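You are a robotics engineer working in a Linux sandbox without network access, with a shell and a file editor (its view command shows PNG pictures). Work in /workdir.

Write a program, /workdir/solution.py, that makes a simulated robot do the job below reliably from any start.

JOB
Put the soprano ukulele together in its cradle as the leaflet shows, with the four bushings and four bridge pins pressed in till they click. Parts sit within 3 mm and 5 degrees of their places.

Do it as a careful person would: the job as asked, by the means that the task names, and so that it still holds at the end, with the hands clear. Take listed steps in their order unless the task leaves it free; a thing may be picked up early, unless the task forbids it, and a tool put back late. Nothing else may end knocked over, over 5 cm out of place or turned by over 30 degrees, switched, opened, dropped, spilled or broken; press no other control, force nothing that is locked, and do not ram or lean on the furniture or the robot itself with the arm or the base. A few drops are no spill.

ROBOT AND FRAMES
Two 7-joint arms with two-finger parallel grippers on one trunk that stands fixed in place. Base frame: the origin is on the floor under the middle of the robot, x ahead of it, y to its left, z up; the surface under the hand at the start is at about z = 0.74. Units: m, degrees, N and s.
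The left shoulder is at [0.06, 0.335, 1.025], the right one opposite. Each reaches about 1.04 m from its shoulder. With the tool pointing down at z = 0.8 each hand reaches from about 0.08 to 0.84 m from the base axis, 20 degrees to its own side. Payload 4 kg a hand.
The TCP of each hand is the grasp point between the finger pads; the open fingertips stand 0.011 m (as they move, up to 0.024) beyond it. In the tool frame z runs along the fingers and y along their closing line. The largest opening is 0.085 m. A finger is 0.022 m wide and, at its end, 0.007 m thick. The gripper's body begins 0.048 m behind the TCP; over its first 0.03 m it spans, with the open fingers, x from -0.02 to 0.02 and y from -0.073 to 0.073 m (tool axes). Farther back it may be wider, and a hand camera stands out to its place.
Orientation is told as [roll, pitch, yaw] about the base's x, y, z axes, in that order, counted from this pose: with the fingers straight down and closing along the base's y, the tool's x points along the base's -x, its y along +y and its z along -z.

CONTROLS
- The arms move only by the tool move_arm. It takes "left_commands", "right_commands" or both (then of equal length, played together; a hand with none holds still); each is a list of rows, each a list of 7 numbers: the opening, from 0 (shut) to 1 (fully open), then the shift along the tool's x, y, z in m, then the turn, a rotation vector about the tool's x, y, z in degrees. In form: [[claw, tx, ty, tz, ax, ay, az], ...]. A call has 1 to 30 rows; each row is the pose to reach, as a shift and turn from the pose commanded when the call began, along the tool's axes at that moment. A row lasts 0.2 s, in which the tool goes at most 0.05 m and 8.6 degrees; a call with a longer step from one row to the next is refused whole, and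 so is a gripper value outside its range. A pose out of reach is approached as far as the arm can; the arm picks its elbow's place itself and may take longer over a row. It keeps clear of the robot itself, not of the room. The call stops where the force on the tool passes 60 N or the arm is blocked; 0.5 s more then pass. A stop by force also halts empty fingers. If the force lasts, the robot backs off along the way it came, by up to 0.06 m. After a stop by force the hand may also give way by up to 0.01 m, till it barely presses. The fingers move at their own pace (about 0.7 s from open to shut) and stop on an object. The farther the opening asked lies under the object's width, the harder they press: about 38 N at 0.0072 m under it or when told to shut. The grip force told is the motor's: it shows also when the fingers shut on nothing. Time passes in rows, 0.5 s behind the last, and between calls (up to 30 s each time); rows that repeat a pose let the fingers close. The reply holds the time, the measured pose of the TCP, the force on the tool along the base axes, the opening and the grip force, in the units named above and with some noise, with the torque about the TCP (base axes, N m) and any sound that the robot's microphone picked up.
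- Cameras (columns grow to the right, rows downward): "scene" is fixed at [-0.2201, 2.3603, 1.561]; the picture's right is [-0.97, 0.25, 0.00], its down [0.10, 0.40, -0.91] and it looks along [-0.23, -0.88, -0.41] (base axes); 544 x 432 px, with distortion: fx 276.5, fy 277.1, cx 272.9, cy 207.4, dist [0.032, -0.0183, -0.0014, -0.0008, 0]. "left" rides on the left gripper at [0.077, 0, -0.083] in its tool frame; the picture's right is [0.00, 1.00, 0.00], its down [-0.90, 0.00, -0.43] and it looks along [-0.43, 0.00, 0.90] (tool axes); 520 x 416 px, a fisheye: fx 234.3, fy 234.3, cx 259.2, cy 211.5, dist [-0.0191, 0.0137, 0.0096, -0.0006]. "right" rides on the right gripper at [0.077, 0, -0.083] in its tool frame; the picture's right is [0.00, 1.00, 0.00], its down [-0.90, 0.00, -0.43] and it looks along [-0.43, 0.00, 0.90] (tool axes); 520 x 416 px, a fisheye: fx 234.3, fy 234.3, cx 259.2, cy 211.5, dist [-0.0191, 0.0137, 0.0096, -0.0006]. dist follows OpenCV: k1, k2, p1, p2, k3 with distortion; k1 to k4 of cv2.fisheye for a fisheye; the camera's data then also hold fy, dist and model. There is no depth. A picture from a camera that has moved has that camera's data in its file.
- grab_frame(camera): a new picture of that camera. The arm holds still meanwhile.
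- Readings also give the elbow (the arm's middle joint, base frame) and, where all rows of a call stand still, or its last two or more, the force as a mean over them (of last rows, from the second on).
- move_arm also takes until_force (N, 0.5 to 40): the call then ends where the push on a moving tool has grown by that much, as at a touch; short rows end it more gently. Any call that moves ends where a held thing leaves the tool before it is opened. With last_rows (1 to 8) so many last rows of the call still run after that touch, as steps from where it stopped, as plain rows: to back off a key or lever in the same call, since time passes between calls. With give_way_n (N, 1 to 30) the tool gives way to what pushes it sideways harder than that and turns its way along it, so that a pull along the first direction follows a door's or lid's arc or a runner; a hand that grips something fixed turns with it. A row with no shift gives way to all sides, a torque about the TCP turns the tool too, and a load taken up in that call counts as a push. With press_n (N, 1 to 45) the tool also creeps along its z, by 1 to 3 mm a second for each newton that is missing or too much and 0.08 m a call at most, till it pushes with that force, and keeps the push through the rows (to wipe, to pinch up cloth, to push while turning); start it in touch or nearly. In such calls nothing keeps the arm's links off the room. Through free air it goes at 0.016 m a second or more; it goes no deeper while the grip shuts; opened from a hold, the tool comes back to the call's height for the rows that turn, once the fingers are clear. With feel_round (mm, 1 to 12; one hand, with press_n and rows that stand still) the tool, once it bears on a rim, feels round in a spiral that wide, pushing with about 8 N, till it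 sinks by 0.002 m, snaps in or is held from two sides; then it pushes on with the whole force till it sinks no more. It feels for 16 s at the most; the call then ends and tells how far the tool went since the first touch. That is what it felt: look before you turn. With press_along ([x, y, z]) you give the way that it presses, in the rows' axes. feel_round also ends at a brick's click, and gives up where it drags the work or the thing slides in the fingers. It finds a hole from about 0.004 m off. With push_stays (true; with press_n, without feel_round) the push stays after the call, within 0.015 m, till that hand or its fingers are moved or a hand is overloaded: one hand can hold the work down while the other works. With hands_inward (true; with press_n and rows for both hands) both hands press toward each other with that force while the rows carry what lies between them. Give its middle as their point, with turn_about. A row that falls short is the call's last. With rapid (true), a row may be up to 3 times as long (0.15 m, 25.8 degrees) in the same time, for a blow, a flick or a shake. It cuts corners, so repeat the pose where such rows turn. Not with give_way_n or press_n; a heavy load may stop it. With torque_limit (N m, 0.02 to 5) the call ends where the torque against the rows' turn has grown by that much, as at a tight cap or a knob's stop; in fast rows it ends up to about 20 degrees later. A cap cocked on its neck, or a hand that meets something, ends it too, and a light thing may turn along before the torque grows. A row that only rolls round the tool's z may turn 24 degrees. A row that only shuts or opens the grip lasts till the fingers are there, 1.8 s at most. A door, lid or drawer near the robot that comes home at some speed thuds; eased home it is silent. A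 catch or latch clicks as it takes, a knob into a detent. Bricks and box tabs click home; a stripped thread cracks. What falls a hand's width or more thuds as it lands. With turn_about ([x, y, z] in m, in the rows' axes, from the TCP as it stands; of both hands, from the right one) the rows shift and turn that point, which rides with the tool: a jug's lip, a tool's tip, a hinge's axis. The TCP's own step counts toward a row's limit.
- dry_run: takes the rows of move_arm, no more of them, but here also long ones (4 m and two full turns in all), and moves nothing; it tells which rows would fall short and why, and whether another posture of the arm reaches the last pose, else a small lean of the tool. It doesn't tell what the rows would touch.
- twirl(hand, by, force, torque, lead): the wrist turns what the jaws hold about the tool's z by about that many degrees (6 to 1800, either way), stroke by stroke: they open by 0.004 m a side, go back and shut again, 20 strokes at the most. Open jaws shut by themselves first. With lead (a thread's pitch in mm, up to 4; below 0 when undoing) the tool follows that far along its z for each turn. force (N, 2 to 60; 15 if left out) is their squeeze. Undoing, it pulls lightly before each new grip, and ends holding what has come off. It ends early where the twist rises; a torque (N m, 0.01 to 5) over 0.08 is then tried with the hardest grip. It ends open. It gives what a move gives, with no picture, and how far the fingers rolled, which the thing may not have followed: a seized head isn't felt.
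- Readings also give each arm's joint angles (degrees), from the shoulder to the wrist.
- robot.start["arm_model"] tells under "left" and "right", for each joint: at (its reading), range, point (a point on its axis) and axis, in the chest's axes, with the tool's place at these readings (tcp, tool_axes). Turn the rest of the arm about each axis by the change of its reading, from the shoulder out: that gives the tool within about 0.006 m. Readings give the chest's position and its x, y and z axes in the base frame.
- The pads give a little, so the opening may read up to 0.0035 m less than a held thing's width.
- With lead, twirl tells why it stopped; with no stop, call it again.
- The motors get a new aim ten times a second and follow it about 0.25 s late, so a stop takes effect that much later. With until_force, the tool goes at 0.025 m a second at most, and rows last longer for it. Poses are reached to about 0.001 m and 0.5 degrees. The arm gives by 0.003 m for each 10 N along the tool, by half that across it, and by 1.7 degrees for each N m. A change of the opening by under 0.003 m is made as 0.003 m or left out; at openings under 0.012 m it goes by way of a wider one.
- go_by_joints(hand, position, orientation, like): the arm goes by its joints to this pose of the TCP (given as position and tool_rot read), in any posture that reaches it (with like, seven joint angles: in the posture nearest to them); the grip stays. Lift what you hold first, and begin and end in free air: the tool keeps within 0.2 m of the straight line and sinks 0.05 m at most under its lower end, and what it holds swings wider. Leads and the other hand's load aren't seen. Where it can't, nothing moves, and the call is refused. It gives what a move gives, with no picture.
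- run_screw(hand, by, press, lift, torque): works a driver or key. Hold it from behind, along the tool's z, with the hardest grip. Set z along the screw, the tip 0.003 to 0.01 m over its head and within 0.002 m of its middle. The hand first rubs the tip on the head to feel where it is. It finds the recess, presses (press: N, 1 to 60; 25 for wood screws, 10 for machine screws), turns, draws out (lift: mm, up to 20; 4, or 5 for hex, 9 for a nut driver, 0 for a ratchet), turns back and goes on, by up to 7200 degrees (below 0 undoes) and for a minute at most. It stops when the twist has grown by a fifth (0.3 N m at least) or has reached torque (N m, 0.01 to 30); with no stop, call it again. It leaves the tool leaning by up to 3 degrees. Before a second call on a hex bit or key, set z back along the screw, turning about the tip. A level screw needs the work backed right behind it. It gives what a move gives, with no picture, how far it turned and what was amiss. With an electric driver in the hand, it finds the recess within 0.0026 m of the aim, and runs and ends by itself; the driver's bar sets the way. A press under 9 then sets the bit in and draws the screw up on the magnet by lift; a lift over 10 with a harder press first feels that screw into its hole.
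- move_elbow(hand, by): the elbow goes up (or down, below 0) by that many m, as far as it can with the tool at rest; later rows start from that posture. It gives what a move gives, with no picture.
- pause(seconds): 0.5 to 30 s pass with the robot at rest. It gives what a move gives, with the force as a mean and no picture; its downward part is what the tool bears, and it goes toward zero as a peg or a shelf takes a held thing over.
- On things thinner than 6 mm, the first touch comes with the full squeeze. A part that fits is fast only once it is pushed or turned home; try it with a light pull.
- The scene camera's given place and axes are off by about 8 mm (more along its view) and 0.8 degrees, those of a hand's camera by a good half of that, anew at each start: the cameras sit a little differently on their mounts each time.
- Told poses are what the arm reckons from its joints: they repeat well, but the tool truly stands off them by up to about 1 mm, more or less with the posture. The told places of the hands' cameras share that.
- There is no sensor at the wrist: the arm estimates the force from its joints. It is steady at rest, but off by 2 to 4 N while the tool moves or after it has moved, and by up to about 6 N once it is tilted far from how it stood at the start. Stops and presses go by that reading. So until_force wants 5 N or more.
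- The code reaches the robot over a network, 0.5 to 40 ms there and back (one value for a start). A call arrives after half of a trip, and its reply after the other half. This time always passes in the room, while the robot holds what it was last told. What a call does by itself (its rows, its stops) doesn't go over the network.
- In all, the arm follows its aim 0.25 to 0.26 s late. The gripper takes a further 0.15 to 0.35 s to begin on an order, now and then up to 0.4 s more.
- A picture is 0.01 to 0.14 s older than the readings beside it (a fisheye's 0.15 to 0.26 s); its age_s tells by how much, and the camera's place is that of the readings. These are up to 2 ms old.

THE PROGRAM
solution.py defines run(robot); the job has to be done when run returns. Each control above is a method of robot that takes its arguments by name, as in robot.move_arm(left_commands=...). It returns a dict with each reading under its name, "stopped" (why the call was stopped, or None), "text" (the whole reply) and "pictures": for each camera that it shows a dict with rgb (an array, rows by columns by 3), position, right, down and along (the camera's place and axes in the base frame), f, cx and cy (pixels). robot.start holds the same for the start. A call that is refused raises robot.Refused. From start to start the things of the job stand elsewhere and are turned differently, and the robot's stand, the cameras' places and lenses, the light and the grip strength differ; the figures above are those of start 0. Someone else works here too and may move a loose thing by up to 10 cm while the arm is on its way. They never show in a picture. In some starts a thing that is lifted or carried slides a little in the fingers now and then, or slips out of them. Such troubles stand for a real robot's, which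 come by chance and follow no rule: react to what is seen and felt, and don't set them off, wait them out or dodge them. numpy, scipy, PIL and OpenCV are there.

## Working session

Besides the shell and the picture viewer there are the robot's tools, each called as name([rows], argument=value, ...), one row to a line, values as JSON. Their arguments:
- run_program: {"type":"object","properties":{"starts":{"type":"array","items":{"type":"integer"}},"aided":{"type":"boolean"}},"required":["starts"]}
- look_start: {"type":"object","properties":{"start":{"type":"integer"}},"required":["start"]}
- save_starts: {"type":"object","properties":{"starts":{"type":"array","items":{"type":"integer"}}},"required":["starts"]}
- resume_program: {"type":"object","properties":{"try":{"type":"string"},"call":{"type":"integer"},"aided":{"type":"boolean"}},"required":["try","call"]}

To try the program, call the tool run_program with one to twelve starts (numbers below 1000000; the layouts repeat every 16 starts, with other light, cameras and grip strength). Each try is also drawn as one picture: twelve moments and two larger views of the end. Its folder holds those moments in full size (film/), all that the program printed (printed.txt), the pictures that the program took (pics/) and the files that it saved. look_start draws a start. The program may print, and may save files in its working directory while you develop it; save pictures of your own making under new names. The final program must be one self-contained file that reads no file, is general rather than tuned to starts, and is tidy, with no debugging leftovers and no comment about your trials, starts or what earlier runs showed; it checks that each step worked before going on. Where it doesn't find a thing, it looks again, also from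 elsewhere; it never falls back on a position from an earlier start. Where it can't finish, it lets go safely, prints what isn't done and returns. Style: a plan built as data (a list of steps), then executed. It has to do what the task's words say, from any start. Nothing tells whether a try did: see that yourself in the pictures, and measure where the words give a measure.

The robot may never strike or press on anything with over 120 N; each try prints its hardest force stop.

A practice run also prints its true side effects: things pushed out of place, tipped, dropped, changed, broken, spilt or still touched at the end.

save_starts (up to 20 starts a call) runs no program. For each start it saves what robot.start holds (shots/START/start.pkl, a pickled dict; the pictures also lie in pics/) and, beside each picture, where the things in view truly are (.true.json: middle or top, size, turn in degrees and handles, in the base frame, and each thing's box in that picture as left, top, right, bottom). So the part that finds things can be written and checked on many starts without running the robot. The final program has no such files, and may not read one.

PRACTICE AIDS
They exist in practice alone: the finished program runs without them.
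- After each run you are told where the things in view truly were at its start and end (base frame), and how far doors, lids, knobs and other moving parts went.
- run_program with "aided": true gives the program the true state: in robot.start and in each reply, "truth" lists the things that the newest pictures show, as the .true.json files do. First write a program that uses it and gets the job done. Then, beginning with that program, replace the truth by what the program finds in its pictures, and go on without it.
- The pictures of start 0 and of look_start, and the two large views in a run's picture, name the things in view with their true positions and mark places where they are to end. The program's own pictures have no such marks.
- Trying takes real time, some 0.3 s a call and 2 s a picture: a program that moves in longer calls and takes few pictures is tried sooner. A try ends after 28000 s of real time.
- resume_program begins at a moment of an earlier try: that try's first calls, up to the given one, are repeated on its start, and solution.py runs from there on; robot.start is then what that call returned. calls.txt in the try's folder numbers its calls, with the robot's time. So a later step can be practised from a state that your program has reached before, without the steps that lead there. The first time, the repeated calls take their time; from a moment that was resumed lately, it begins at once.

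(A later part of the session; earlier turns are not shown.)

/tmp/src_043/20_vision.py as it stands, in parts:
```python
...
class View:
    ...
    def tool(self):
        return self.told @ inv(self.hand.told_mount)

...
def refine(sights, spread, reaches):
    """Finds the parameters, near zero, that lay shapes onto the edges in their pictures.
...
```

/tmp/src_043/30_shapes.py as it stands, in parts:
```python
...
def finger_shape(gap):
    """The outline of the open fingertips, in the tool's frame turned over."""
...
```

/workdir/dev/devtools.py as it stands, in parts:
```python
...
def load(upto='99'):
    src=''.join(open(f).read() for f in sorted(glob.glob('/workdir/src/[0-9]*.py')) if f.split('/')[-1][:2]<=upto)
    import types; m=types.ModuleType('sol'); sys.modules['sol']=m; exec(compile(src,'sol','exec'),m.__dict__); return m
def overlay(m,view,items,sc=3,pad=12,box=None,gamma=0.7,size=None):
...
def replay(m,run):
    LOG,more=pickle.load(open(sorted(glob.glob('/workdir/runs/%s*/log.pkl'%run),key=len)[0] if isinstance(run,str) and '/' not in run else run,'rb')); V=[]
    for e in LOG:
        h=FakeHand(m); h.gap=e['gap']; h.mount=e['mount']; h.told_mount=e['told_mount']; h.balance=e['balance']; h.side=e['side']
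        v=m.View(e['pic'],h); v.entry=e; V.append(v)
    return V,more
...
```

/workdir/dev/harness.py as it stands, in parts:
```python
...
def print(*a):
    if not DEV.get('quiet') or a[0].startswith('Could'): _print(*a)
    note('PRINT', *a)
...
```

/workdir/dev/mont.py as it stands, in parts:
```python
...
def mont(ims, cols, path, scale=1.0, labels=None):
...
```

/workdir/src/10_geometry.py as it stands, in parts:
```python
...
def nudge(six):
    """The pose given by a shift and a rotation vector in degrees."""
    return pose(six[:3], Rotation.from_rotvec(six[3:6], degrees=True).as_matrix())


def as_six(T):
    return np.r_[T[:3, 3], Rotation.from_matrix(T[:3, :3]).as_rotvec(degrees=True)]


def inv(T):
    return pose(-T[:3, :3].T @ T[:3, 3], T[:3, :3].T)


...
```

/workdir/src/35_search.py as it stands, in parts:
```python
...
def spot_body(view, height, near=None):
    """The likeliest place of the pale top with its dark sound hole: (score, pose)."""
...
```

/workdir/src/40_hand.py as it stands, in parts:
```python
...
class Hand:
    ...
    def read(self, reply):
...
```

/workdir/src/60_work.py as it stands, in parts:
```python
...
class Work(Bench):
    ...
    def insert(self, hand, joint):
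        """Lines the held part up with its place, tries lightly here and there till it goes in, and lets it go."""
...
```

```bash
cd /workdir; cat src/10_geometry.py src/20_vision.py; cat dev/devtools.py
```

```text
import copy
import re
from collections import namedtuple
from contextlib import contextmanager, suppress
from dataclasses import dataclass, field, replace
from functools import cached_property, reduce
from itertools import combinations, product

import cv2
import numpy as np
from scipy import ndimage, optimize
from scipy.spatial.transform import Rotation


# ---------------------------------------------------------------- geometry

X, Y, Z = np.eye(3)


def pose(position=(0, 0, 0), rotation=np.eye(3)):
    T = np.eye(4)
    T[:3, :3], T[:3, 3] = rotation, position
    return T


def shift(x=0.0, y=0.0, z=0.0):
    return pose((x, y, z))


def turn(axis, degrees):
    """A turn about a unit axis through the origin."""
    a = np.radians(degrees)
    K = np.array([[0, -axis[2], axis[1]], [axis[2], 0, -axis[0]], [-axis[1], axis[0], 0]])
    return pose(rotation=np.eye(3) + np.sin(a) * K + (1 - np.cos(a)) * K @ K)


def nudge(six):
    """The pose given by a shift and a rotation vector in degrees."""
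    return pose(six[:3], Rotation.from_rotvec(six[3:6], degrees=True).as_matrix())


def as_six(T):
    return np.r_[T[:3, 3], Rotation.from_matrix(T[:3, :3]).as_rotvec(degrees=True)]


def inv(T):
    return pose(-T[:3, :3].T @ T[:3, 3], T[:3, :3].T)


def about(point, T):
    """A turn, made about a point instead of the origin."""
    return pose(point) @ T @ pose(-point)


def apply(T, points):
    return np.asarray(points, float) @ T[:3, :3].T + T[:3, 3]


def norm(vectors):
    return np.sqrt(np.einsum("...i,...i", vectors, vectors))


def unit(vectors):
    return vectors / (norm(vectors)[..., None] + 1e-12)


def angle_between(a, b):
    return np.degrees(np.arccos(np.clip(unit(a) @ unit(b), -1, 1)))


def heading(vector):
    return np.degrees(np.arctan2(vector[1], vector[0]))


def gap_between(A, B):
    """How far apart two poses are: (millimetres, degrees)."""
    six = as_six(inv(A) @ B)
    return norm(six[:3]), norm(six[3:])


def roll_of(T):
    """The share of a turn that is about its own z, from -180 to 180 degrees."""
    return np.degrees(np.arctan2(T[1, 0] - T[0, 1], T[0, 0] + T[1, 1]))


def at_height(T, z):
    return shift(z=z - T[2, 3]) @ T


DOWN = turn(Y, 180)     # the tool pointing down, its camera on the robot's side


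# ---------------------------------------------------------------- pictures and edge fitting

# Mixes of red, green and blue in which one material stands out from its surroundings.
GREY = (0.33, 0.34, 0.33)
RED = (1.0, 0.0, 0.0)
GREEN = (0.0, 1.0, 0.0)
BONE = (0.0, 0.0, 1.0)
WOOD = (0.85, -1.0, 0.0)
ROSEWOOD = (1.7, -2.2, 0.0)
BRASS = (-0.15, 1.0, -1.0)

# Kinds of edge: the mix rises or falls outward, or is a thin bright or dark line.
RISE, FALL, BRIGHT_LINE, DARK_LINE = 1, -1, 2, -2

Edges = namedtuple("Edges", "points along outward mix kind")


@dataclass(eq=False)
class Solid:
    """A convex solid, and the kind of edge that it makes against its background, if it makes any."""
    corners: np.ndarray
    mix: tuple = None
    kind: int = FALL


def fingertip(gap):
    """How far the fingertips stand beyond the TCP at an opening."""
    return np.sqrt(57.5 ** 2 - (gap / 2 - 5.5) ** 2) - 33.15


def hand_blocks(gap):
    """Boxes, in the tool's frame, round the parts of the hand that its camera sees: (low, high)."""
    tip, half = fingertip(gap), gap / 2
    blocks = [((-22, -78, -200), (22, 78, -54))]
    for near, inner, outer, back in ((10, half + 0.3, half + 9, 0), (9, half + 8, half + 15, 5),
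                                     (14, half, 78, 44), (20, min(half, 28), 78, 56)):
        blocks += [((-12, inner, -200), (near, outer, tip - back)), ((-12, -outer, -200), (near, -inner, tip - back))]
    return np.array(blocks)


class View:
    """A picture from a hand's fisheye camera, with the place it was taken from."""

    def __init__(self, picture, hand):
        self.hand, self.gap = hand, hand.gap
        self.rgb = np.asarray(picture["rgb"], np.float32)
        axes = np.array([picture["right"], picture["down"], picture["along"]], float).T
        self.told = pose(np.array(picture["position"]) * 1000, Rotation.from_matrix(axes).as_matrix())
        self.focal = np.array([picture["f"], picture.get("fy", picture["f"])])
        self.centre = np.array([picture["cx"], picture["cy"]])
        self.bend = np.r_[np.array(picture["dist"])[3::-1], 1]
        self.mixes = {}
        self.hidden = np.zeros(self.rgb.shape[:2], np.uint8)

    @property
    def tool(self):
        return self.told @ inv(self.hand.told_mount)

    @property
    def camera(self):
        return self.tool @ self.hand.mount

    def lens(self, points):
        """Pixels of points given in the camera's frame."""
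        radius = norm(points[..., :2]) + 1e-9
        angle = np.arctan2(radius, points[..., 2])
        bent = angle * np.polyval(self.bend, angle ** 2)
        return points[..., :2] * (bent / radius)[..., None] * self.focal + self.centre

    def pixels(self, points):
        return self.lens(apply(inv(self.camera), points))

    def rays(self, px):
        """The directions, in the room, in which some pixels look."""
        flat = (np.asarray(px, float) - self.centre) / self.focal
        angle = bent = norm(flat)[..., None]
        for _ in range(6):
            angle = bent / np.polyval(self.bend, angle ** 2)
        return np.concatenate([unit(flat) * np.sin(angle), np.cos(angle)], -1) @ self.camera[:3, :3].T

    def sees(self, points, rim=6):
        """Which points, in the camera's frame, lie in the picture and not behind the hand."""
        px = self.lens(points)
        height, width = self.rgb.shape[:2]
        seen = (points[..., 2] > 0) & (norm(px - self.centre) < width / 2 - rim)
        seen &= (px[..., 1] > rim) & (px[..., 1] < height - rim)
        slopes = 1 / np.float32(np.moveaxis(points @ self.hand.mount[:3, :3].T + 1e-9, -1, 0))
        for block in np.float32(hand_blocks(self.gap) - self.hand.mount[:3, 3]):
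            spans = [(low * slope, high * slope) for low, high, slope in zip(*block, slopes)]
            enter = reduce(np.maximum, (np.minimum(*span) for span in spans))
            leave = reduce(np.minimum, (np.maximum(*span) for span in spans))
            seen &= (enter > leave) | (enter > 1)
        cells = np.clip(np.rint(px), 0, (width - 1, height - 1)).astype(int)
        return seen & (self.hidden[cells[..., 1], cells[..., 0]] == 0)

    def behind(self, solids):
        """The same picture, less what some convex solids hide; each is given by its corners."""
        view = copy.copy(self)
        view.hidden = self.hidden.copy()
        for corners in solids:
            ring = silhouette(corners, perspective(corners, self.camera[:3, 3]))
            border = np.linspace(ring, np.roll(ring, -1, 0), 8, axis=1).reshape(-1, 3)
            outline = [np.int32(self.pixels(border) * 16)]
            cv2.fillPoly(view.hidden, outline, 1, shift=4)
            cv2.polylines(view.hidden, outline, True, 1, 2, shift=4)
        return view

    def riding(self):
        """The same picture, with the tool's frame for the room."""
        view = copy.copy(self)
        view.told = self.hand.told_mount
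        return view

    def sample(self, mix, px):
        if mix not in self.mixes:
            mixed = (self.rgb * self.hand.balance) @ np.array(mix)
            self.mixes[mix] = cv2.GaussianBlur(mixed, (0, 0), 0.6)
        return ndimage.map_coordinates(self.mixes[mix], [px[..., 1], px[..., 0]], order=1, mode="nearest")

    def colours(self, points):
        """The colours at a grid of points of the room, and which of them are in sight."""
        local = apply(inv(self.camera), points)
        px = self.lens(local).astype(np.float32)
        colours = cv2.remap(self.rgb, px[..., 0], px[..., 1], cv2.INTER_LINEAR)
        return colours * self.hand.balance, self.sees(local)


@dataclass
class Shape:
    """What a thing looks like: convex solids give its outline, marks lie on its upper side."""
    solids: list = field(default_factory=list)
    marks: list = field(default_factory=list)
    spacing: float = 2.0

    @cached_property
    def corners(self):
        return np.vstack([solid.corners for solid in self.solids] or [mark.points for mark in self.marks])

    @cached_property
    def middle(self):
        return (self.corners.min(0) + self.corners.max(0)) / 2

    @cached_property
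    def bulk(self):
        """A grid of points that fills the boxes round its solids."""
        grids = [np.meshgrid(*(np.linspace(low, high, int((high - low) / 6) + 2)
                               for low, high in zip(solid.corners.min(0), solid.corners.max(0))))
                 for solid in self.solids]
        return np.vstack([np.stack(grid, -1).reshape(-1, 3) for grid in grids])

    def solids_at(self, place):
        return [apply(place, solid.corners) for solid in self.solids]

    def edges(self, eye):
        """The edges that show from a point given in the shape's frame."""
        return (self.marks if eye[2] > 0 else []) + self.outline(eye)

    def outline(self, eye):
        if not any(solid.mix for solid in self.solids):
            return []
        flat = perspective(self.corners, eye)
        rings = [silhouette(solid.corners, flat) for solid in self.solids]
        outlines, found = [flat(ring) for ring in rings], []
        for solid, ring in zip(self.solids, rings):
            if solid.mix is None:
                continue
            sides = np.roll(ring, -1, 0) - ring
            ends = np.cumsum(norm(sides))
            spots = np.arange(self.spacing / 2, ends[-1], self.spacing)
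            side = np.searchsorted(ends, spots)
            along = unit(sides[side])
            points = ring[side] + sides[side] - along * (ends[side] - spots)[:, None]
            outward = unit(np.cross(along, points - eye))
            outward *= np.sign(((points - solid.corners.mean(0)) * outward).sum(1))[:, None]
            free = angle_sine(along, points - eye) > 0.35
            beside = flat(points + 0.6 * outward)
            for other, outline in zip(rings, outlines):
                if other is not ring and (outline.max(0) > beside.min(0)).all() and (outline.min(0) < beside.max(0)).all():
                    free &= ~inside_convex(outline, beside)
            found.append(Edges(points[free], along[free], outward[free], solid.mix, solid.kind))
        return merged(found)


def perspective(corners, eye):
    """A function that flattens points as an eye sees them when it looks toward some corners."""
    ahead = unit(unit(corners - eye).mean(0))
    across = np.linalg.svd(ahead[None])[2][1:]
    return lambda points: (points - eye) @ across.T / np.maximum((points - eye) @ ahead, 1)[:, None]


def silhouette(corners, flat):
    return corners[cv2.convexHull(np.float32(flat(corners) * 1000), returnPoints=False)[:, 0]]


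def merged(marks):
    """The same edges, those of one mix and kind joined."""
    kinds = dict.fromkeys((m.mix, m.kind) for m in marks)
    return [Edges(*(np.vstack([m[k] for m in marks if (m.mix, m.kind) == key]) for k in range(3)), *key)
            for key in kinds]


def angle_sine(a, b):
    return norm(np.cross(unit(a), unit(b)))


def hull(points):
    """The outline of some points, seen from above."""
    return cv2.convexHull(np.float32(points[:, :2]).copy())[:, 0].astype(float)


def inside_convex(ring, points):
    sides, to = np.roll(ring, -1, 0) - ring, points[..., None, :] - ring
    turns = sides[:, 0] * to[..., 1] - sides[:, 1] * to[..., 0]
    return (turns > 0).all(-1) | (turns < 0).all(-1)


def match_edges(view, shape, place, reach):
    """Pairs the visible edge points of a shape with the picture's edges within reach (pixels).

    place is the shape's pose in the camera's frame. Returns the points, the pixels found for
    them, the directions searched and weights, which are zero where there is no edge.
    """
    found = [(np.zeros((0, 3)), np.zeros((0, 2)), np.zeros((0, 2)), np.zeros(0))]
    steps = np.arange(-reach - 2, reach + 2.01, 0.5)
    for edges in shape.edges(inv(place)[:3, 3]):
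        seen = view.sees(apply(place, edges.points + 0.8 * edges.outward))
        if not seen.any():
            continue
        points = edges.points[seen]
        px, further, outside = (view.lens(apply(place, points + 0.1 * d))
                                for d in (0, edges.along[seen], edges.outward[seen]))
        tangent = unit(further - px)
        normal = tangent[:, ::-1] * (-1, 1)
        normal *= np.sign((normal * (outside - px)).sum(1))[:, None]
        line = px[:, None] + steps[:, None] * normal[:, None]
        profile = np.mean([view.sample(edges.mix, line + k * tangent[:, None]) for k in (-1, 0, 1)], 0)
        if abs(edges.kind) == 1:
            answer = (profile[:, 5:-1] - profile[:, 1:-5]) * edges.kind / 2
        else:
            answer = (2 * profile[:, 3:-3] - profile[:, 6:] - profile[:, :-6]) * edges.kind / 4
        before, middle, after = answer[:, :-2], answer[:, 1:-1], answer[:, 2:]
        merit = np.where((middle >= before) & (middle > after), middle, 0)
        merit = merit * np.exp(-0.5 * (steps[4:-4] / (0.8 * reach)) ** 2)
        best = np.arange(len(points)), merit.argmax(1)
        a, b, c = before[best], middle[best], after[best]
        offset = steps[4:-4][best[1]] + 0.25 * np.clip((a - c) / np.minimum(a - 2 * b + c, -1e-6), -2, 2)
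        weight = np.where(merit[best] > 1.2, np.minimum(b / 6, 1), 0)
        found.append((points, px + offset[:, None] * normal, normal, weight))
    return [np.concatenate(column) for column in zip(*found)]


def refine(sights, spread, reaches):
    """Finds the parameters, near zero, that lay shapes onto the edges in their pictures.

    sights are (view, shape, place), place giving the shape's pose in the camera's frame for some
    parameters; spread says how far each parameter is expected from zero. Returns the parameters
    and, for each sight, how many edge points were in view and how many of them fit.
    """
    spread = np.maximum(np.array(spread, float), 1e-4)
    x, loose = np.zeros(len(spread)), np.flatnonzero(spread > 1e-3)

    def misfits(x):
        return [((view.lens(apply(place(x), points)) - px) * normal).sum(1)
                for (view, _, place), (points, px, normal, _) in zip(sights, matches)]

    for reach in reaches:
        matches = [match_edges(view, shape, place(x), reach) for view, shape, place in sights]
        strength = np.concatenate([m[3] for m in matches])
        misfit = np.concatenate(misfits(x))
        slopes = np.zeros((len(misfit), len(x)))
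        for k in loose:
            slopes[:, k] = (np.concatenate(misfits(x + 0.01 * np.eye(len(x))[k])) - misfit) / 0.01
        step = np.zeros(len(x))
        for width in (0.8, 0.5, 0.3, 0.25, 0.25):
            weight = 3 * strength / (1 + ((misfit + slopes @ step) / (width * reach)) ** 2) ** 2
            step = -np.linalg.solve(slopes.T @ (weight[:, None] * slopes) + np.diag(spread ** -2),
                                    slopes.T @ (weight * misfit) + x / spread ** 2)
        x = x + step
    return x, [(len(r), float((m[3] * (abs(r) < 0.8)).sum())) for r, m in zip(misfits(x), matches)]


Fit = namedtuple("Fit", "pose score scores")
NEAR, WIDE = (3, 2, 2), (8, 6, 4, 3, 2, 2)


def fit(views, shape, guess, spread, reaches=WIDE, axes=None):
    """The pose of a shape near a guess, and the share of its edges that the pictures confirm.

    spread holds the doubt in the guess: shifts along some axes, then turns about them. Unless
    given, these are the room's axes through the shape's middle.
    """
    if axes is None:
        axes = pose(apply(guess, shape.middle))
    local = inv(axes) @ guess
    sights = [(view, shape, lambda x, eye=inv(view.camera) @ axes: eye @ nudge(x) @ local) for view in views]
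    x, counts = refine(sights, spread, reaches)
    seen, fitting = np.array(counts).T
    return Fit(axes @ nudge(x) @ local, fitting.sum() / max(seen.sum(), 16), fitting / np.maximum(seen, 16))


def best_fit(views, shape, guess, starts, *settings):
    """The best of the fits that begin at some shifts from a guess."""
    fits = [fit(views, shape, guess @ start, *settings) for start in starts]
    best = max(fits, key=lambda found: found.score)
    return fits[0] if fits[0].score > best.score - 0.02 else fit(views, shape, best.pose, *settings)
import sys, glob, pickle, numpy as np, cv2
sys.path.insert(0,'/workdir/dev')
from mont import mont
np.set_printoptions(precision=2,suppress=True,linewidth=170)
def load(upto='99'):
    src=''.join(open(f).read() for f in sorted(glob.glob('/workdir/src/[0-9]*.py')) if f.split('/')[-1][:2]<=upto)
    import types; m=types.ModuleType('sol'); sys.modules['sol']=m; exec(compile(src,'sol','exec'),m.__dict__); return m
def overlay(m,view,items,sc=3,pad=12,box=None,gamma=0.7,size=None):
    pts=[]
    for shape,T in items:
        place=m.inv(view.camera)@T
        for e in shape.edges(m.inv(place)[:3,3]):
            if len(e.points)==0: continue
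            L=m.apply(place,e.points); pts.append(view.lens(L)[view.sees(L)])
    px=np.vstack(pts) if pts else np.zeros((0,2))
    if box is None and len(px)==0: box=(0,0,519,415)
    if box is None: lo=np.maximum(px.min(0)-pad,0).astype(int); hi=np.minimum(px.max(0)+pad,[519,415]).astype(int)
    else: lo,hi=np.array(box[:2]),np.array(box[2:])
    if size: sc=size/max(hi-lo)
    im=cv2.resize((255*(view.rgb[lo[1]:hi[1],lo[0]:hi[0]]/255.)**gamma).astype(np.uint8),None,fx=sc,fy=sc,interpolation=cv2.INTER_CUBIC)
    for q in ((px-lo+0.5)*sc-0.5): cv2.circle(im,(int(round(q[0]*16)),int(round(q[1]*16))),9,(0,255,255),-1,cv2.LINE_AA,4)
    return im
class FakeHand:
    def __init__(s,m,cal=None):
        s.told_mount=m.pose((76.8,0,-83),np.array([[0,1,0],[-0.90259,0,-0.43051],[-0.43051,0,0.90259]]).T)
        s.mount=s.told_mount@m.nudge(np.r_[cal[:3]*1000,np.degrees(cal[3:])]) if cal is not None else s.told_mount
        s.gap=85.; s.balance=np.ones(3)
def survey(m):
    S=pickle.load(open('/workdir/runs/004_start3/survey.pkl','rb')); p,c,dp=pickle.load(open('/workdir/dev/geo3.pkl','rb'))
    H={k:FakeHand(m,c[k]) for k in c}; D={}
    for s in S:
        H[s['side']].gap=s['gap']*1000; v=m.View(s['pic'],H[s['side']]); D[s['name']]=v
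        if s['name'] in dp: v.told=m.pose(dp[s['name']][:3])@v.told@m.nudge(np.r_[0,0,0,np.degrees(dp[s['name']][3:]/1000)])
    return D
def shapefit(m,views,make,par,free,reaches=(4,3,2,2,2),verbose=True,sig=3):
    """make(par)->(shape,T); shape parameters by re-matching: point motion from solids' corners is approximated by nearest outline"""
    par=dict(par)
    for reach in reaches:
        shape,T=make(par); rows=[]; rs=[]; ws=[]
        alts=[make({**par,k:par[k]+0.05}) for k in free]
        for v in views:
            place=m.inv(v.camera)@T
            P,q,n,w=m.match_edges(v,shape,place,reach)
            if len(P)==0: continue
            px=v.lens(m.apply(place,P)); r=((px-q)*n).sum(1); J=[]
            for sh,T2 in alts:
                pl=m.inv(v.camera)@T2; E=sh.edges(m.inv(pl)[:3,3])
                P2=v.lens(m.apply(pl,np.vstack([e.points for e in E])))
                k=np.linalg.norm(px[:,None]-P2[None],axis=2).argmin(1); d=((P2[k]-px)*n).sum(1)
                J.append(np.where(abs(d)<0.4,d,0)/0.05)
            rows.append(np.array(J).T); rs.append(r); ws.append(w)
        J=np.vstack(rows); r=np.concatenate(rs); w0=np.concatenate(ws); st=np.zeros(len(free))
        for wd in (0.8,0.5,0.3,0.25):
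            w=3*w0/(1+((r+J@st)/(wd*reach))**2)**2; H=J.T@(w[:,None]*J)+np.eye(len(free))/sig**2
            st=-np.linalg.solve(H,J.T@(w*r))
        for k,s in zip(free,st): par[k]+=s
    sg=np.sqrt(np.diag(np.linalg.inv(H)))
    if verbose: print(' '.join('%s=%.2f(%.2f)'%(k,par[k],s) for k,s in zip(free,sg)),'n',len(r),'score %.2f'%((w0*(abs(r)<0.8)).sum()/len(r)))
    return par
class FakeRobot:
    def __init__(s,k): s.start=pickle.load(open('/workdir/shots/%d/start.pkl'%k,'rb'))
def start_truth(k):
    import json; out={}
    for c in ('scene','left','right'):
        for t in json.load(open('/workdir/shots/%d/pics/000_%s.true.json'%(k,c)))['things']:
            if t['centre'] not in [u['centre'] for u in out.get(t['name'],[])]: out.setdefault(t['name'],[]).append(t)
    return out
def true_body(m,k):
    b=np.array(start_truth(k)['soprano ukulele body'][0]['centre'])*1000
    return m.shift(b[0],b[1]-44.4,b[2]+24.2)
def replay(m,run):
    LOG,more=pickle.load(open(sorted(glob.glob('/workdir/runs/%s*/log.pkl'%run),key=len)[0] if isinstance(run,str) and '/' not in run else run,'rb')); V=[]
    for e in LOG:
        h=FakeHand(m); h.gap=e['gap']; h.mount=e['mount']; h.told_mount=e['told_mount']; h.balance=e['balance']; h.side=e['side']
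        v=m.View(e['pic'],h); v.entry=e; V.append(v)
    return V,more
def surveyed(m,k):
    f=glob.glob('/workdir/runs/01[78]_start%d/log.pkl'%k)[0]; V,more=replay(m,f); things={}
    for v in V:
        for t in v.entry['truth'] or []:
            if t['centre'] not in [u['centre'] for u in things.get(t['name'],[])]: things.setdefault(t['name'],[]).append(t)
    return V,more,things
def ortho(m,views,frame,xr,yr,cell):
    P=m.Plot(frame,xr,yr,cell); best=np.full(P.points.shape[:2],9e9); out=np.zeros(P.points.shape)
    for v in views:
        c,s=v.colours(P.points); d=np.where(s,m.norm((P.points-v.camera[:3,3])[...,:2]),9e9); k=d<best; out[k]=c[k]; best[k]=d[k]
    return np.uint8(255*np.clip(out/255,0,1)**0.7)
```

```bash
cd /workdir; head -30 runs/044_start99/notes.txt | cut -c1-400; grep -h "tuned" runs/04[1-4]*/notes.txt | awk '{print $4}' | sort | uniq -c | tr '\n' ' '
```

```text
   0    0.0 DROPS {'the neck': [0], 'the fretboard': [9, 9], 'the nut': [1], 'bushing 1': [13, 13], 'the bridge': [11], 'the saddle': [1, 2], 'pin 1': [25, 10]}
   0    0.0 ==== step 0 find the body real 0
   0    0.0 ==== step 1 tune the left camera real 7
   6   14.8 top 807.61 [-1.8  1.7  3.6]
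  19   31.0 tuned 0.92 [-0.81 -0.84 -0.24 -0.25  0.41  0.12  0.84  0.56  0.    0.    0.    1.62] [(220, 210.75220175911946), (212, 212.0), (220, 157.5153923710255), (220, 212.72029861840826), (32, 30.322700305769388), (32, 28.567893106289787), (32, 32.0), (32, 32.0)]
  19   31.0 ==== step 2 look over the left half of the bench real 23
  32   49.2 ==== step 3 tune the right camera real 32
  39   62.9 top 807.51 [-1.5 -0.7  5.2]
  52   78.9 tuned 0.39 [ 0.81  3.15  4.89  0.6   0.47 -0.12  2.88 -1.39  0.    0.    0.    3.59] [(220, 96.62623844486511), (172, 48.0), (220, 90.7858723309123), (220, 45.76820221741888), (22, 17.971269512465714), (22, 19.355521698775465), (22, 19.0), (22, 20.0)]
  52   78.9 PRINT Could not tune the right camera: the right camera's views of the body do not agree.
  65  103.1 top 807.51 [-2.5 -0.3  5.8]
  78  119.2 tuned 0.40 [ 0.9   2.87  6.64  0.27  0.63 -0.16  3.59 -1.98  0.    0.    0.    3.48] [(220, 85.0), (172, 62.0), (220, 101.81293189717216), (220, 52.51940142441549), (23, 12.64735634010788), (23, 20.638965982453087), (23, 19.0), (23, 20.33857073879986)]
  78  119.2 PRINT Could not tune the right camera: the right camera's views of the body do not agree.
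  87  132.8 ==== step 4 look over the right half of the bench real 81
  99  153.1 ==== step 5 find the parts real 93
  99  153.1 [('nut', [66.0, 286.0, -44.0], np.float64(0.33)), ('bushing', [-56.0, -401.0, -42.0], np.float64(0.39)), ('bushing', [38.0, -447.0, -42.0], np.float64(0.31)), ('bushing', [-59.0, -387.0, -42.0], np.float64(0.27)), ('pin', [-12.0, 305.0, -64.0], np.float64(0.62)), ('pin', [-9.0, 339.0, -64.0], np.float64(0.46)), ('pin', [-124.0, 299.0, -64.0], np.float64(0.43))]
  99  153.1 ==== step 6 make way for the neck real 162
  99  153.1 ==== step 7 fit the neck real 162
 102  187.7 examine neck [-3.47 -1.33 -1.   -0.46  0.09  0.54] [0.1] #20
 102  187.7 PRINT The neck: it is not where it was seen.
 102  187.7 TROUBLE [ 152.06 -259.77   37.14 -126.96 -127.06   -0.5 ]
 117  210.9 SEARCH [] truth {(145, -238, -28): (0, 0)} #22 views 4 real 16
 130  236.4 STOCK ['neck [ 153. -233.  -19.] yaw -0 sure 0.68'] truth {(145, -238, -28): (0, 0)} #28
 133  244.4 free neck [-3.7  -0.64  2.01  0.98  8.68  0.99] [0.16] #29
 133  244.4 examine neck [-3.97 -0.04 -1.69 -0.77  0.74  0.93] [0.11] #29
 133  244.4 BELIEF neck [ 153. -233.  -19.] yaw -0 sure 0.68 truth ((145, -238, -28), (0, 0)) #29
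 133  244.4 PRINT The neck: it is not where it was seen.
 133  244.4 TROUBLE [ 152.42 -260.1    37.64 -127.41 -127.1    -1.92]
 148  267.3 SEARCH [] truth {(145, -238, -28): (0, 0)} #31 views 4 real 14
 191  352.2 STOCK ['neck [ 158. -235.  -30.] yaw -1 sure 0.46'] truth {(145, -238, -28): (0, 0)} #45
      1 0.39       1 0.40       1 0.85       1 0.87       2 0.92       1 0.93       1 0.95       4 0.96       3 0.97      14 0.98      28 0.99      12 1.00 
```

```bash
cd /workdir; cat dev/mont.py; cat > dev/t.py <<'E'
from devtools import *
m=load(); V,more=replay(m,'044_start99')
ims=[np.uint8(v.rgb) for v in V[:1]+V[8:12]+V[12:13]]
cv2.imwrite('/workdir/v/a.png',np.vstack([np.hstack(ims[:3]),np.hstack(ims[3:])])[...,::-1])
E
python3 dev/t.py
```

```text
import sys, pickle, numpy as np, cv2
def mont(ims, cols, path, scale=1.0, labels=None):
    ims=[cv2.resize(np.ascontiguousarray(i),None,fx=scale,fy=scale,interpolation=cv2.INTER_CUBIC) if scale!=1 else np.ascontiguousarray(i).copy() for i in ims]
    h=max(i.shape[0] for i in ims); w=max(i.shape[1] for i in ims)
    rows=(len(ims)+cols-1)//cols
    W=np.zeros((rows*h,cols*w,3),np.uint8)
    for k,i in enumerate(ims):
        if i.ndim==2: i=np.dstack([i]*3)
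        if labels: cv2.putText(i,str(labels[k]),(3,14),cv2.FONT_HERSHEY_SIMPLEX,0.5,(255,255,0),1)
        W[(k//cols)*h:(k//cols)*h+i.shape[0],(k%cols)*w:(k%cols)*w+i.shape[1]]=i
    cv2.imwrite(path,W[:,:,::-1])
```

View /workdir/v/a.png

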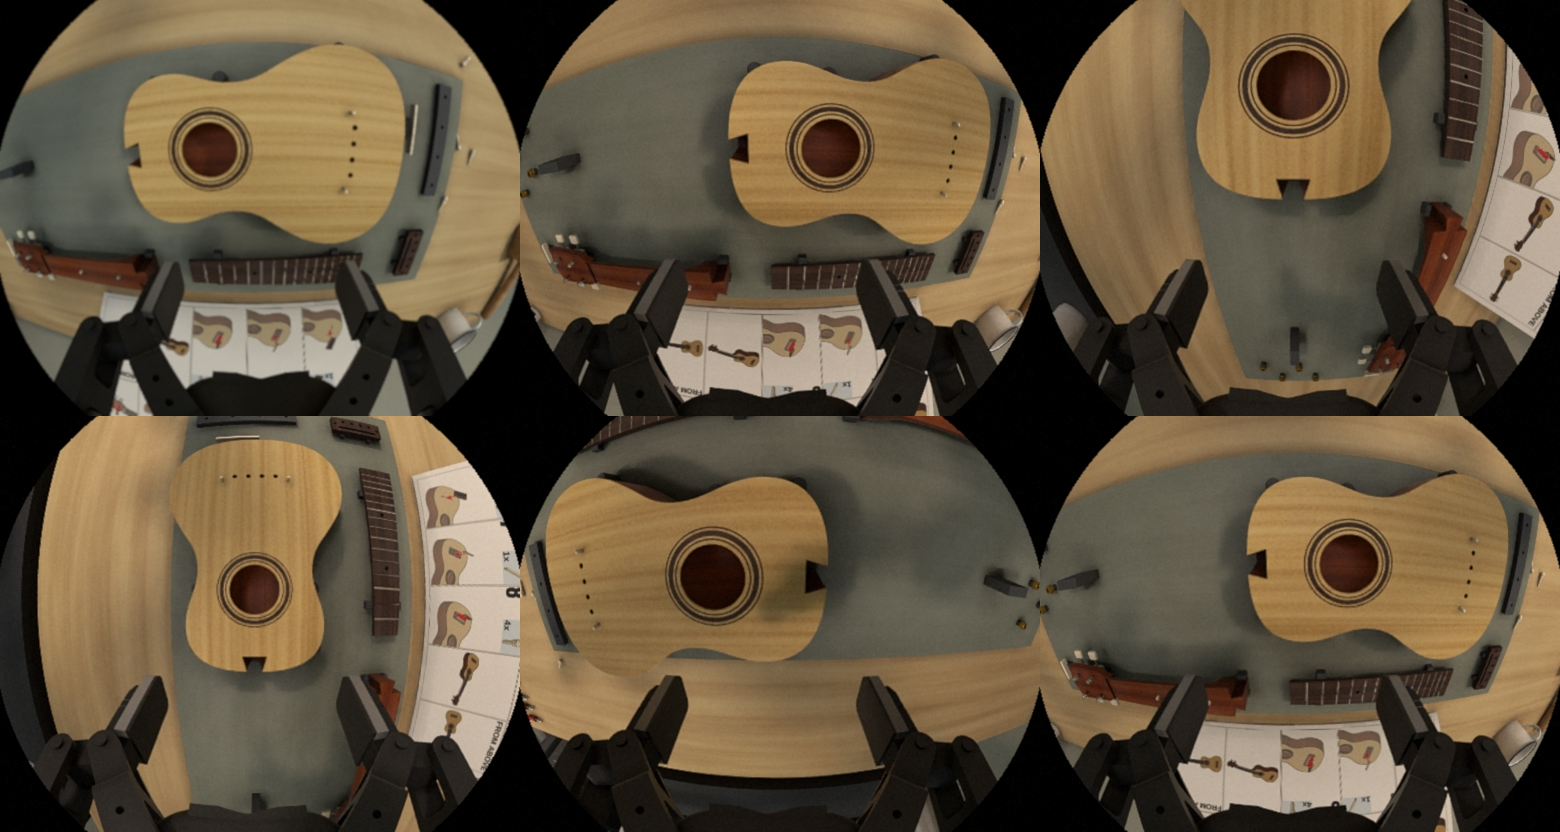

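```bash
cd /workdir; cat src/30_shapes.py | sed -n 1,129p
```

```text
# ---------------------------------------------------------------- the kit's shapes
# Every part has its own frame: x across the strings, y toward the tail, z up, origin on its top.

def line(a, b, count, mix, kind, trim=1.5):
    """Edge points from a to b in a level plane; outward is to the right of the way."""
    a, b = np.array(a, float), np.array(b, float)
    along = unit(b - a)
    points = np.linspace(a + trim * along, b - trim * along, count)
    return Edges(points, np.tile(along, (count, 1)), np.tile(np.cross(along, Z), (count, 1)), mix, kind)


def circle(x, y, radius, count, mix, kind, z=0.0):
    a = np.arange(count) * 2 * np.pi / count
    outward = np.c_[np.cos(a), np.sin(a), 0 * a]
    return Edges(radius * outward + (x, y, z), np.cross(Z, outward), outward, mix, kind)


def rectangle(x, y0, y1, mix, kind, count):
    return [line((-x, y0, 0), (x, y0, 0), count, mix, kind), line((x, y1, 0), (-x, y1, 0), count, mix, kind),
            line((x, y0, 0), (x, y1, 0), 3, mix, kind, 0.9), line((-x, y1, 0), (-x, y0, 0), 3, mix, kind, 0.9)]


def mirrored(points):
    points = np.array(points, float)
    return np.vstack([points, points * (-1, 1, 1)])


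def prism(half_outline, top, bottom):
    return mirrored([(x, y, z) for x, y in half_outline for z in (top, bottom)])


def rounded(sections):
    """A solid with a flat top through half ellipses, each given as (y, half width, depth)."""
    return mirrored([(width * np.cos(a), y, -depth * np.sin(a))
                     for y, width, depth in sections for a in np.radians(range(0, 91, 15))])


def lathed(profile, x=0.0, y=0.0):
    a = np.arange(24) * np.pi / 12
    return np.vstack([np.c_[x + r * np.cos(a), y + r * np.sin(a), z + 0 * a] for r, z in profile])


def tumbled(shape, degrees, marks=()):
    """A shape's solids turned about its x, with the origin in the middle of their new top."""
    corners = apply(turn(X, degrees), shape.corners)
    T = shift(0, -(corners[:, 1].min() + corners[:, 1].max()) / 2, -corners[:, 2].max()) @ turn(X, degrees)
    return Shape([replace(solid, corners=apply(T, solid.corners)) for solid in shape.solids], merged(marks), shape.spacing)


def finger_shape(gap):
    """The outline of the open fingertips, in the tool's frame turned over."""
    marks, tip = [], fingertip(gap)
    for side in (-1, 1):
        inner, outer = side * gap / 2, side * (gap / 2 + 8.3)
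        for a, b, outward, count in (((-8, inner, tip), (5, inner, tip), Z, 8),
                                     ((-11, inner, tip - 3), (-11, inner, tip - 19), -side * Y, 8),
                                     ((8.3, inner + 2 * side, tip), (8.3, outer - 2 * side, tip), Z, 3)):
            points = np.linspace(a, b, count)
            marks.append(Edges(apply(DOWN, points), apply(DOWN, np.tile(unit(points[1] - points[0]), (count, 1))),
                               apply(DOWN, np.tile(outward, (count, 1))), RED, RISE))
    return Shape(marks=merged(marks))


STRINGS = (-19.5, -6.5, 6.5, 19.5)
POSTS = [(x, y) for y in (-207.75, -242.8) for x in (16.15, -16.15)]

BODY_OUTLINE = [(0, -72.4), (20, -71.5), (40, -66), (53, -56), (59, -44), (61, -30), (58.6, -15), (53.6, 0),
                (50, 20), (52, 30), (59.6, 45), (69.4, 60), (77.4, 75), (83.4, 90), (84.5, 105), (82, 120),
                (74.6, 135), (65, 145), (52, 153), (34, 158), (0, 161)]
ROSETTE = [circle(0, 0, 21.75, 40, GREY, RISE), circle(0, 0, 24.9, 50, GREY, DARK_LINE),
           circle(0, 0, 32.5, 60, GREY, DARK_LINE)]
MORTISE = [line((10.85, -58.85, 0), (-10.85, -58.85, 0), 10, GREY, RISE, 2),
           line((7.2, -72, 0), (10.85, -58.85, 0), 6, GREY, RISE, 2),
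           line((-10.85, -58.85, 0), (-7.2, -72, 0), 6, GREY, RISE, 2)]
BODY_HOLES = [circle(x, 112, 2.03, 12, GREY, RISE) for x in STRINGS]
BODY = Shape(marks=merged(ROSETTE + MORTISE + BODY_HOLES))

NECK_SOLIDS = [
    Solid(rounded([(0, 21.05, 17), (-171.8, 17.3, 13.5)]), WOOD),
    Solid(mirrored([(6.4, 0, 0), (10.6, 13.95, 0), (3.7, 0, -39), (7.6, 12.5, -39)]), WOOD),
    Solid(rounded([(0, 21.05, 39), (-10, 20.8, 39), (-38, 20.2, 17)])),
    Solid(prism([(17.3, -171), (17.3, -184)], 0, -14)),
    Solid(prism([(17.3, -183), (25.75, -194.5), (28.6, -262.5), (13, -268.35), (0, -270.6)], -3.15, -13), WOOD),
]
NECK_KEYS = [Solid(prism([(47.5, y - 8), (47.5, y + 8)], -16, -24)) for _, y in POSTS[::2]]
NECK_DOWELS = [Solid(lathed([(1.8, 0), (1.8, 4.6), (1.1, 5.6)], 0, y)) for y in (-26.0, -92.8)]
NECK_POSTS = [Solid(lathed([(2.45, -3), (2.45, 11.6)], x, y)) for x, y in POSTS]
NECK = Shape(NECK_SOLIDS + NECK_KEYS + NECK_DOWELS + NECK_POSTS, spacing=3.0)
HEAD = Shape(NECK_SOLIDS[3:] + NECK_KEYS + NECK_POSTS,
             merged([circle(x, y, 2.45, 20, WOOD, RISE, 11.6) for x, y in POSTS]), 2.5)

FRETS = [345 * (1 - 2 ** (-k / 12)) for k in range(1, 16)]
FRETBOARD = Shape([Solid(prism([(17.25, 0), (21.9, 211)], 0, -5), ROSEWOOD)],
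                  merged([line((-14, y, 0.5), (14, y, 0.5), 6, GREY, BRIGHT_LINE) for y in FRETS]
                         + [circle(0, y, 2.1, 12, GREY, RISE) for y in (78.85, 145.6)]), 4.0)

SADDLE_SLOT = Shape(marks=merged(rectangle(27.5, -8.8, -5.1, RED, RISE, 14)))
BRIDGE = Shape([Solid(prism([(35.9, -12.85), (35.9, 12.85)], 0, -8), GREEN, RISE)],
               merged([circle(x, 5, 2.2, 10, RED, RISE) for x in STRINGS]
                      + [circle(x, 0, 2.0, 10, RED, RISE) for x in (-31, 31)] + SADDLE_SLOT.marks))


def bone_block(length, width, height):
    """A white block, of which the top is much brighter than the sides."""
    return Shape([Solid(prism([(length / 2, -width / 2), (length / 2, width / 2)], 0, -height))],
                 merged(rectangle(length / 2, -width / 2, width / 2, BONE, FALL, int(length / 2))))


def held_bone_block(length, width, height):
    """The same between the fingers, where its ends show against what it is held over."""
    x, y = length / 2, width / 2
    return Shape(bone_block(length, width, height).solids,
                 merged([line((x, -y, -height), (x, y, -height), 9, BONE, FALL, 0.9),
                         line((-x, y, 0), (-x, -y, 0), 9, BONE, FALL, 0.9)]))


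BUSHING = Shape([Solid(lathed([(5.75, 0), (5.75, -6)]), BRASS), Solid(lathed([(6.65, -5.3), (6.65, -6.9)]), BRASS)],
                [circle(0, 0, 3.05, 14, BRASS, RISE)], 1.0)

# A pin's origin is the middle of its ball; it points down.
PIN_LENGTH = 21.2
PIN_BALL = lathed([(3.45 * np.cos(a), 3.7 * np.sin(a)) for a in np.radians(range(-75, 91, 15))])
PIN = Shape([Solid(PIN_BALL, BONE), Solid(lathed([(2.9, -3.9), (2.9, -4.9)]), BONE),
             Solid(lathed([(1.85, -3), (1.55, -18.2), (0.9, -PIN_LENGTH)]), BONE)], spacing=0.8)
# In the fingers' shade its ball is darker than the body's top, and its point paler than the bridge.
HELD_PIN = Shape([Solid(PIN_BALL, RED, RISE), Solid(lathed([(3.45, 0), (3.45, -5)])),
                  Solid(lathed([(2.0, -3), (1.7, -19.4), (1.4, -20.8), (0.7, -21.6)]), GREY)], spacing=0.5)
```

```bash
cd /workdir; cat > dev/t.py <<'E'
from devtools import *
m=load(); V,more=replay(m,'044_start99')
views=V[8:12]; h=views[0].hand
h.told_mount=V[12].hand.told_mount; h.mount=h.told_mount; h.balance=V[16].hand.balance
for v in views: v.hand=h
board=more['body']; print(m.as_six(board))
fingers=[(v,m.finger_shape(v.gap),lambda x: m.inv(h.mount@m.nudge(x))@m.DOWN) for v in views]
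x,c=m.refine(fingers,[4,4,2,0,0,0],(16,12,8,5,3)); print(x,c)
ims=[overlay(m,v,[(m.BODY,board),(m.finger_shape(v.gap),v.tool@m.DOWN)],sc=1.5,box=(0,0,519,415)) for v in views[:2]]
h.mount=h.mount@m.nudge(x)
for v in views:
    s,b=m.spot_body(v,board[2,3],board); print(s,m.as_six(m.inv(board)@b))
ims+=[overlay(m,v,[(m.BODY,board),(m.finger_shape(v.gap),v.tool@m.DOWN)],sc=1.5,box=(0,0,519,415)) for v in views[:2]]
mont(ims,2,'/workdir/v/a.png')
E
python3 dev/t.py
```

```text
[582.85  62.54 807.34   0.     0.     0.12]
[-0.04 -4.98  0.45  0.    0.    0.  ] [(16, 16.0), (16, 16.0), (16, 16.0), (16, 16.0)]
0.698391318321228 [-6.  2.  0.  0.  0. -3.]
0.5864298343658447 [-7.   4.   0.   0.   0.  -1.5]
0.6017073392868042 [-8.  5.  0.  0.  0. -3.]
0.7291152477264404 [ 8. 14.  0.  0.  0. -3.]
```

View /workdir/v/a.png

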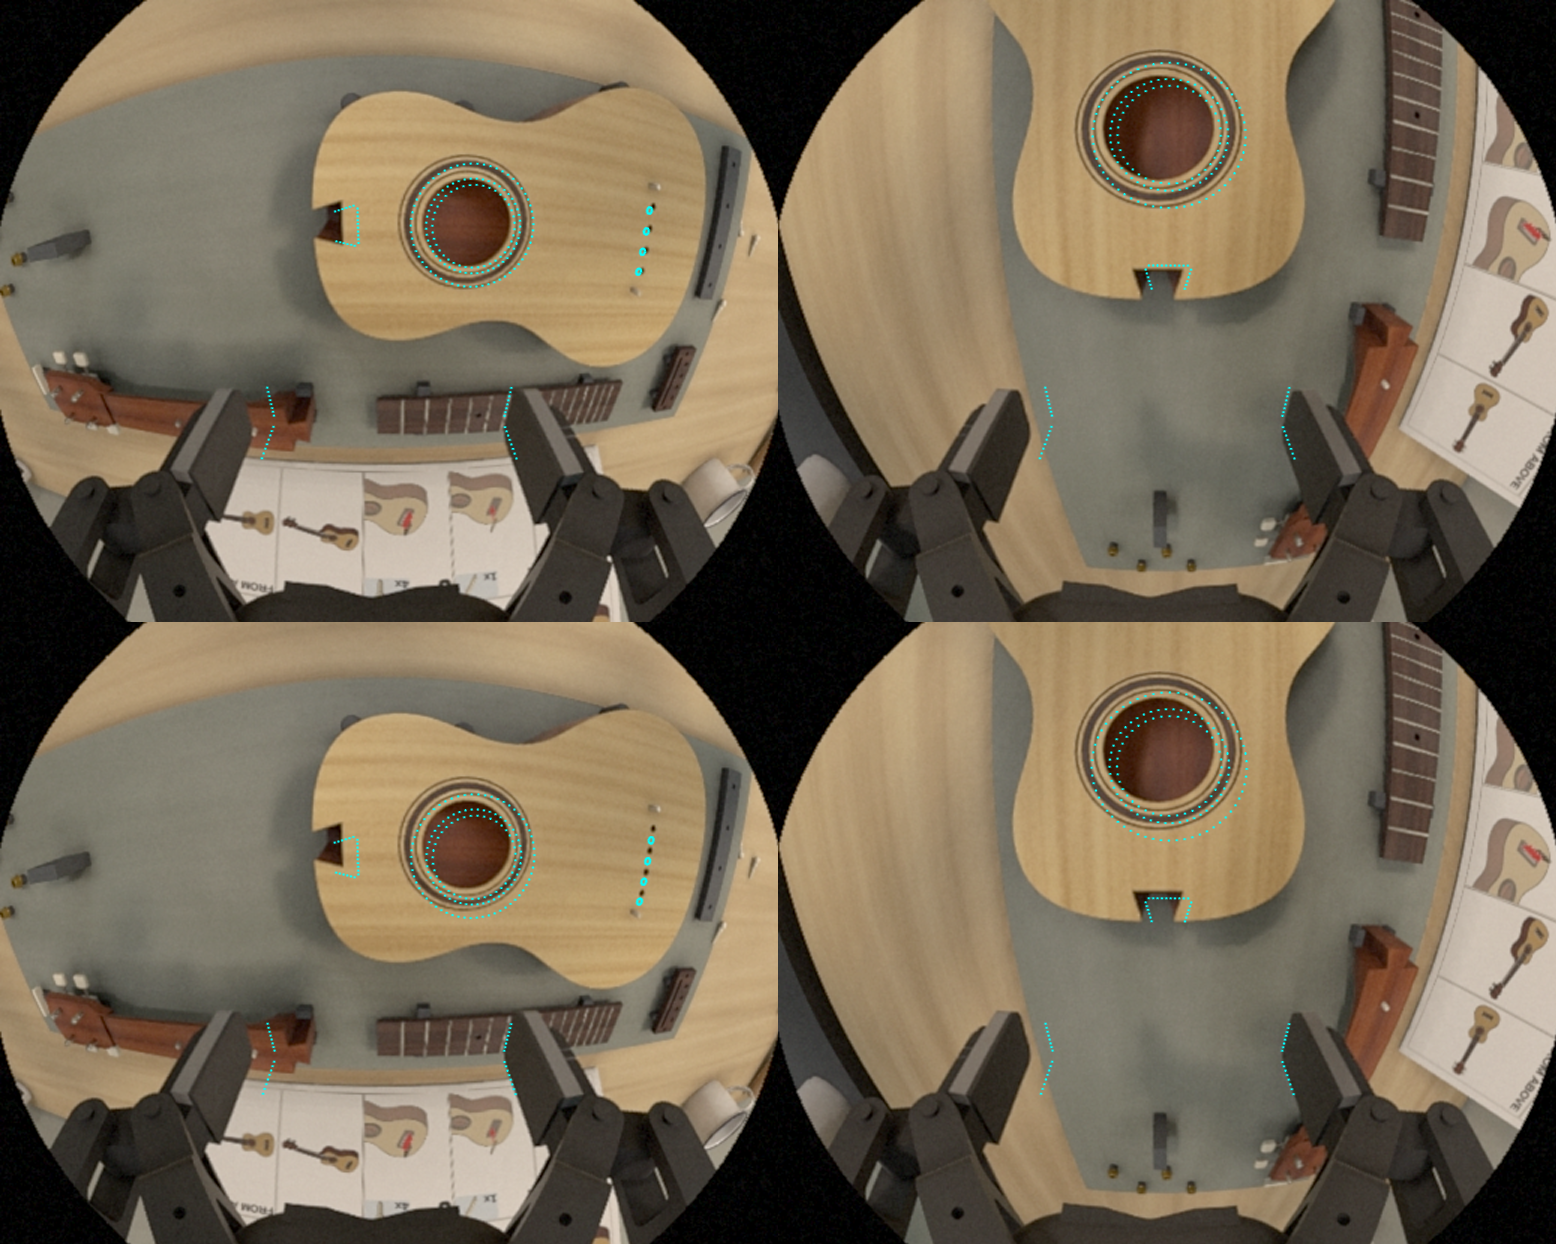

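```bash
cd /workdir; python3 - <<'E'
import sys; sys.path.insert(0,'dev')
from ed import *
print(open('dev/ed.py').read())
E
cat > dev/t.py <<'E'
from devtools import *
m=load(); R=[]
for f in sorted(glob.glob('/workdir/runs/04[134]_*/log.pkl')):
    LOG,more=pickle.load(open(f,'rb'))
    if len(LOG)<16: continue
    for e in (LOG[4],LOG[12]): R.append(m.as_six(m.inv(e['told_mount'])@e['mount']))
R=np.array(R); print(len(R),R.std(0),abs(R).max(0))
E
python3 dev/t.py
```

```text
def sub(path, old, new):
    s=open(path).read(); assert s.count(old)==1, (path, old[:60], s.count(old)); open(path,'w').write(s.replace(old,new))
def between(path, a, b, new):
    s=open(path).read(); i=s.index(a); j=s.index(b,i) if b else len(s); open(path,'w').write(s[:i]+new+s[j:])

68 [3.07 2.79 4.03 0.31 0.27 0.29] [ 8.18  6.84 11.48  0.82  0.72  0.86]
```

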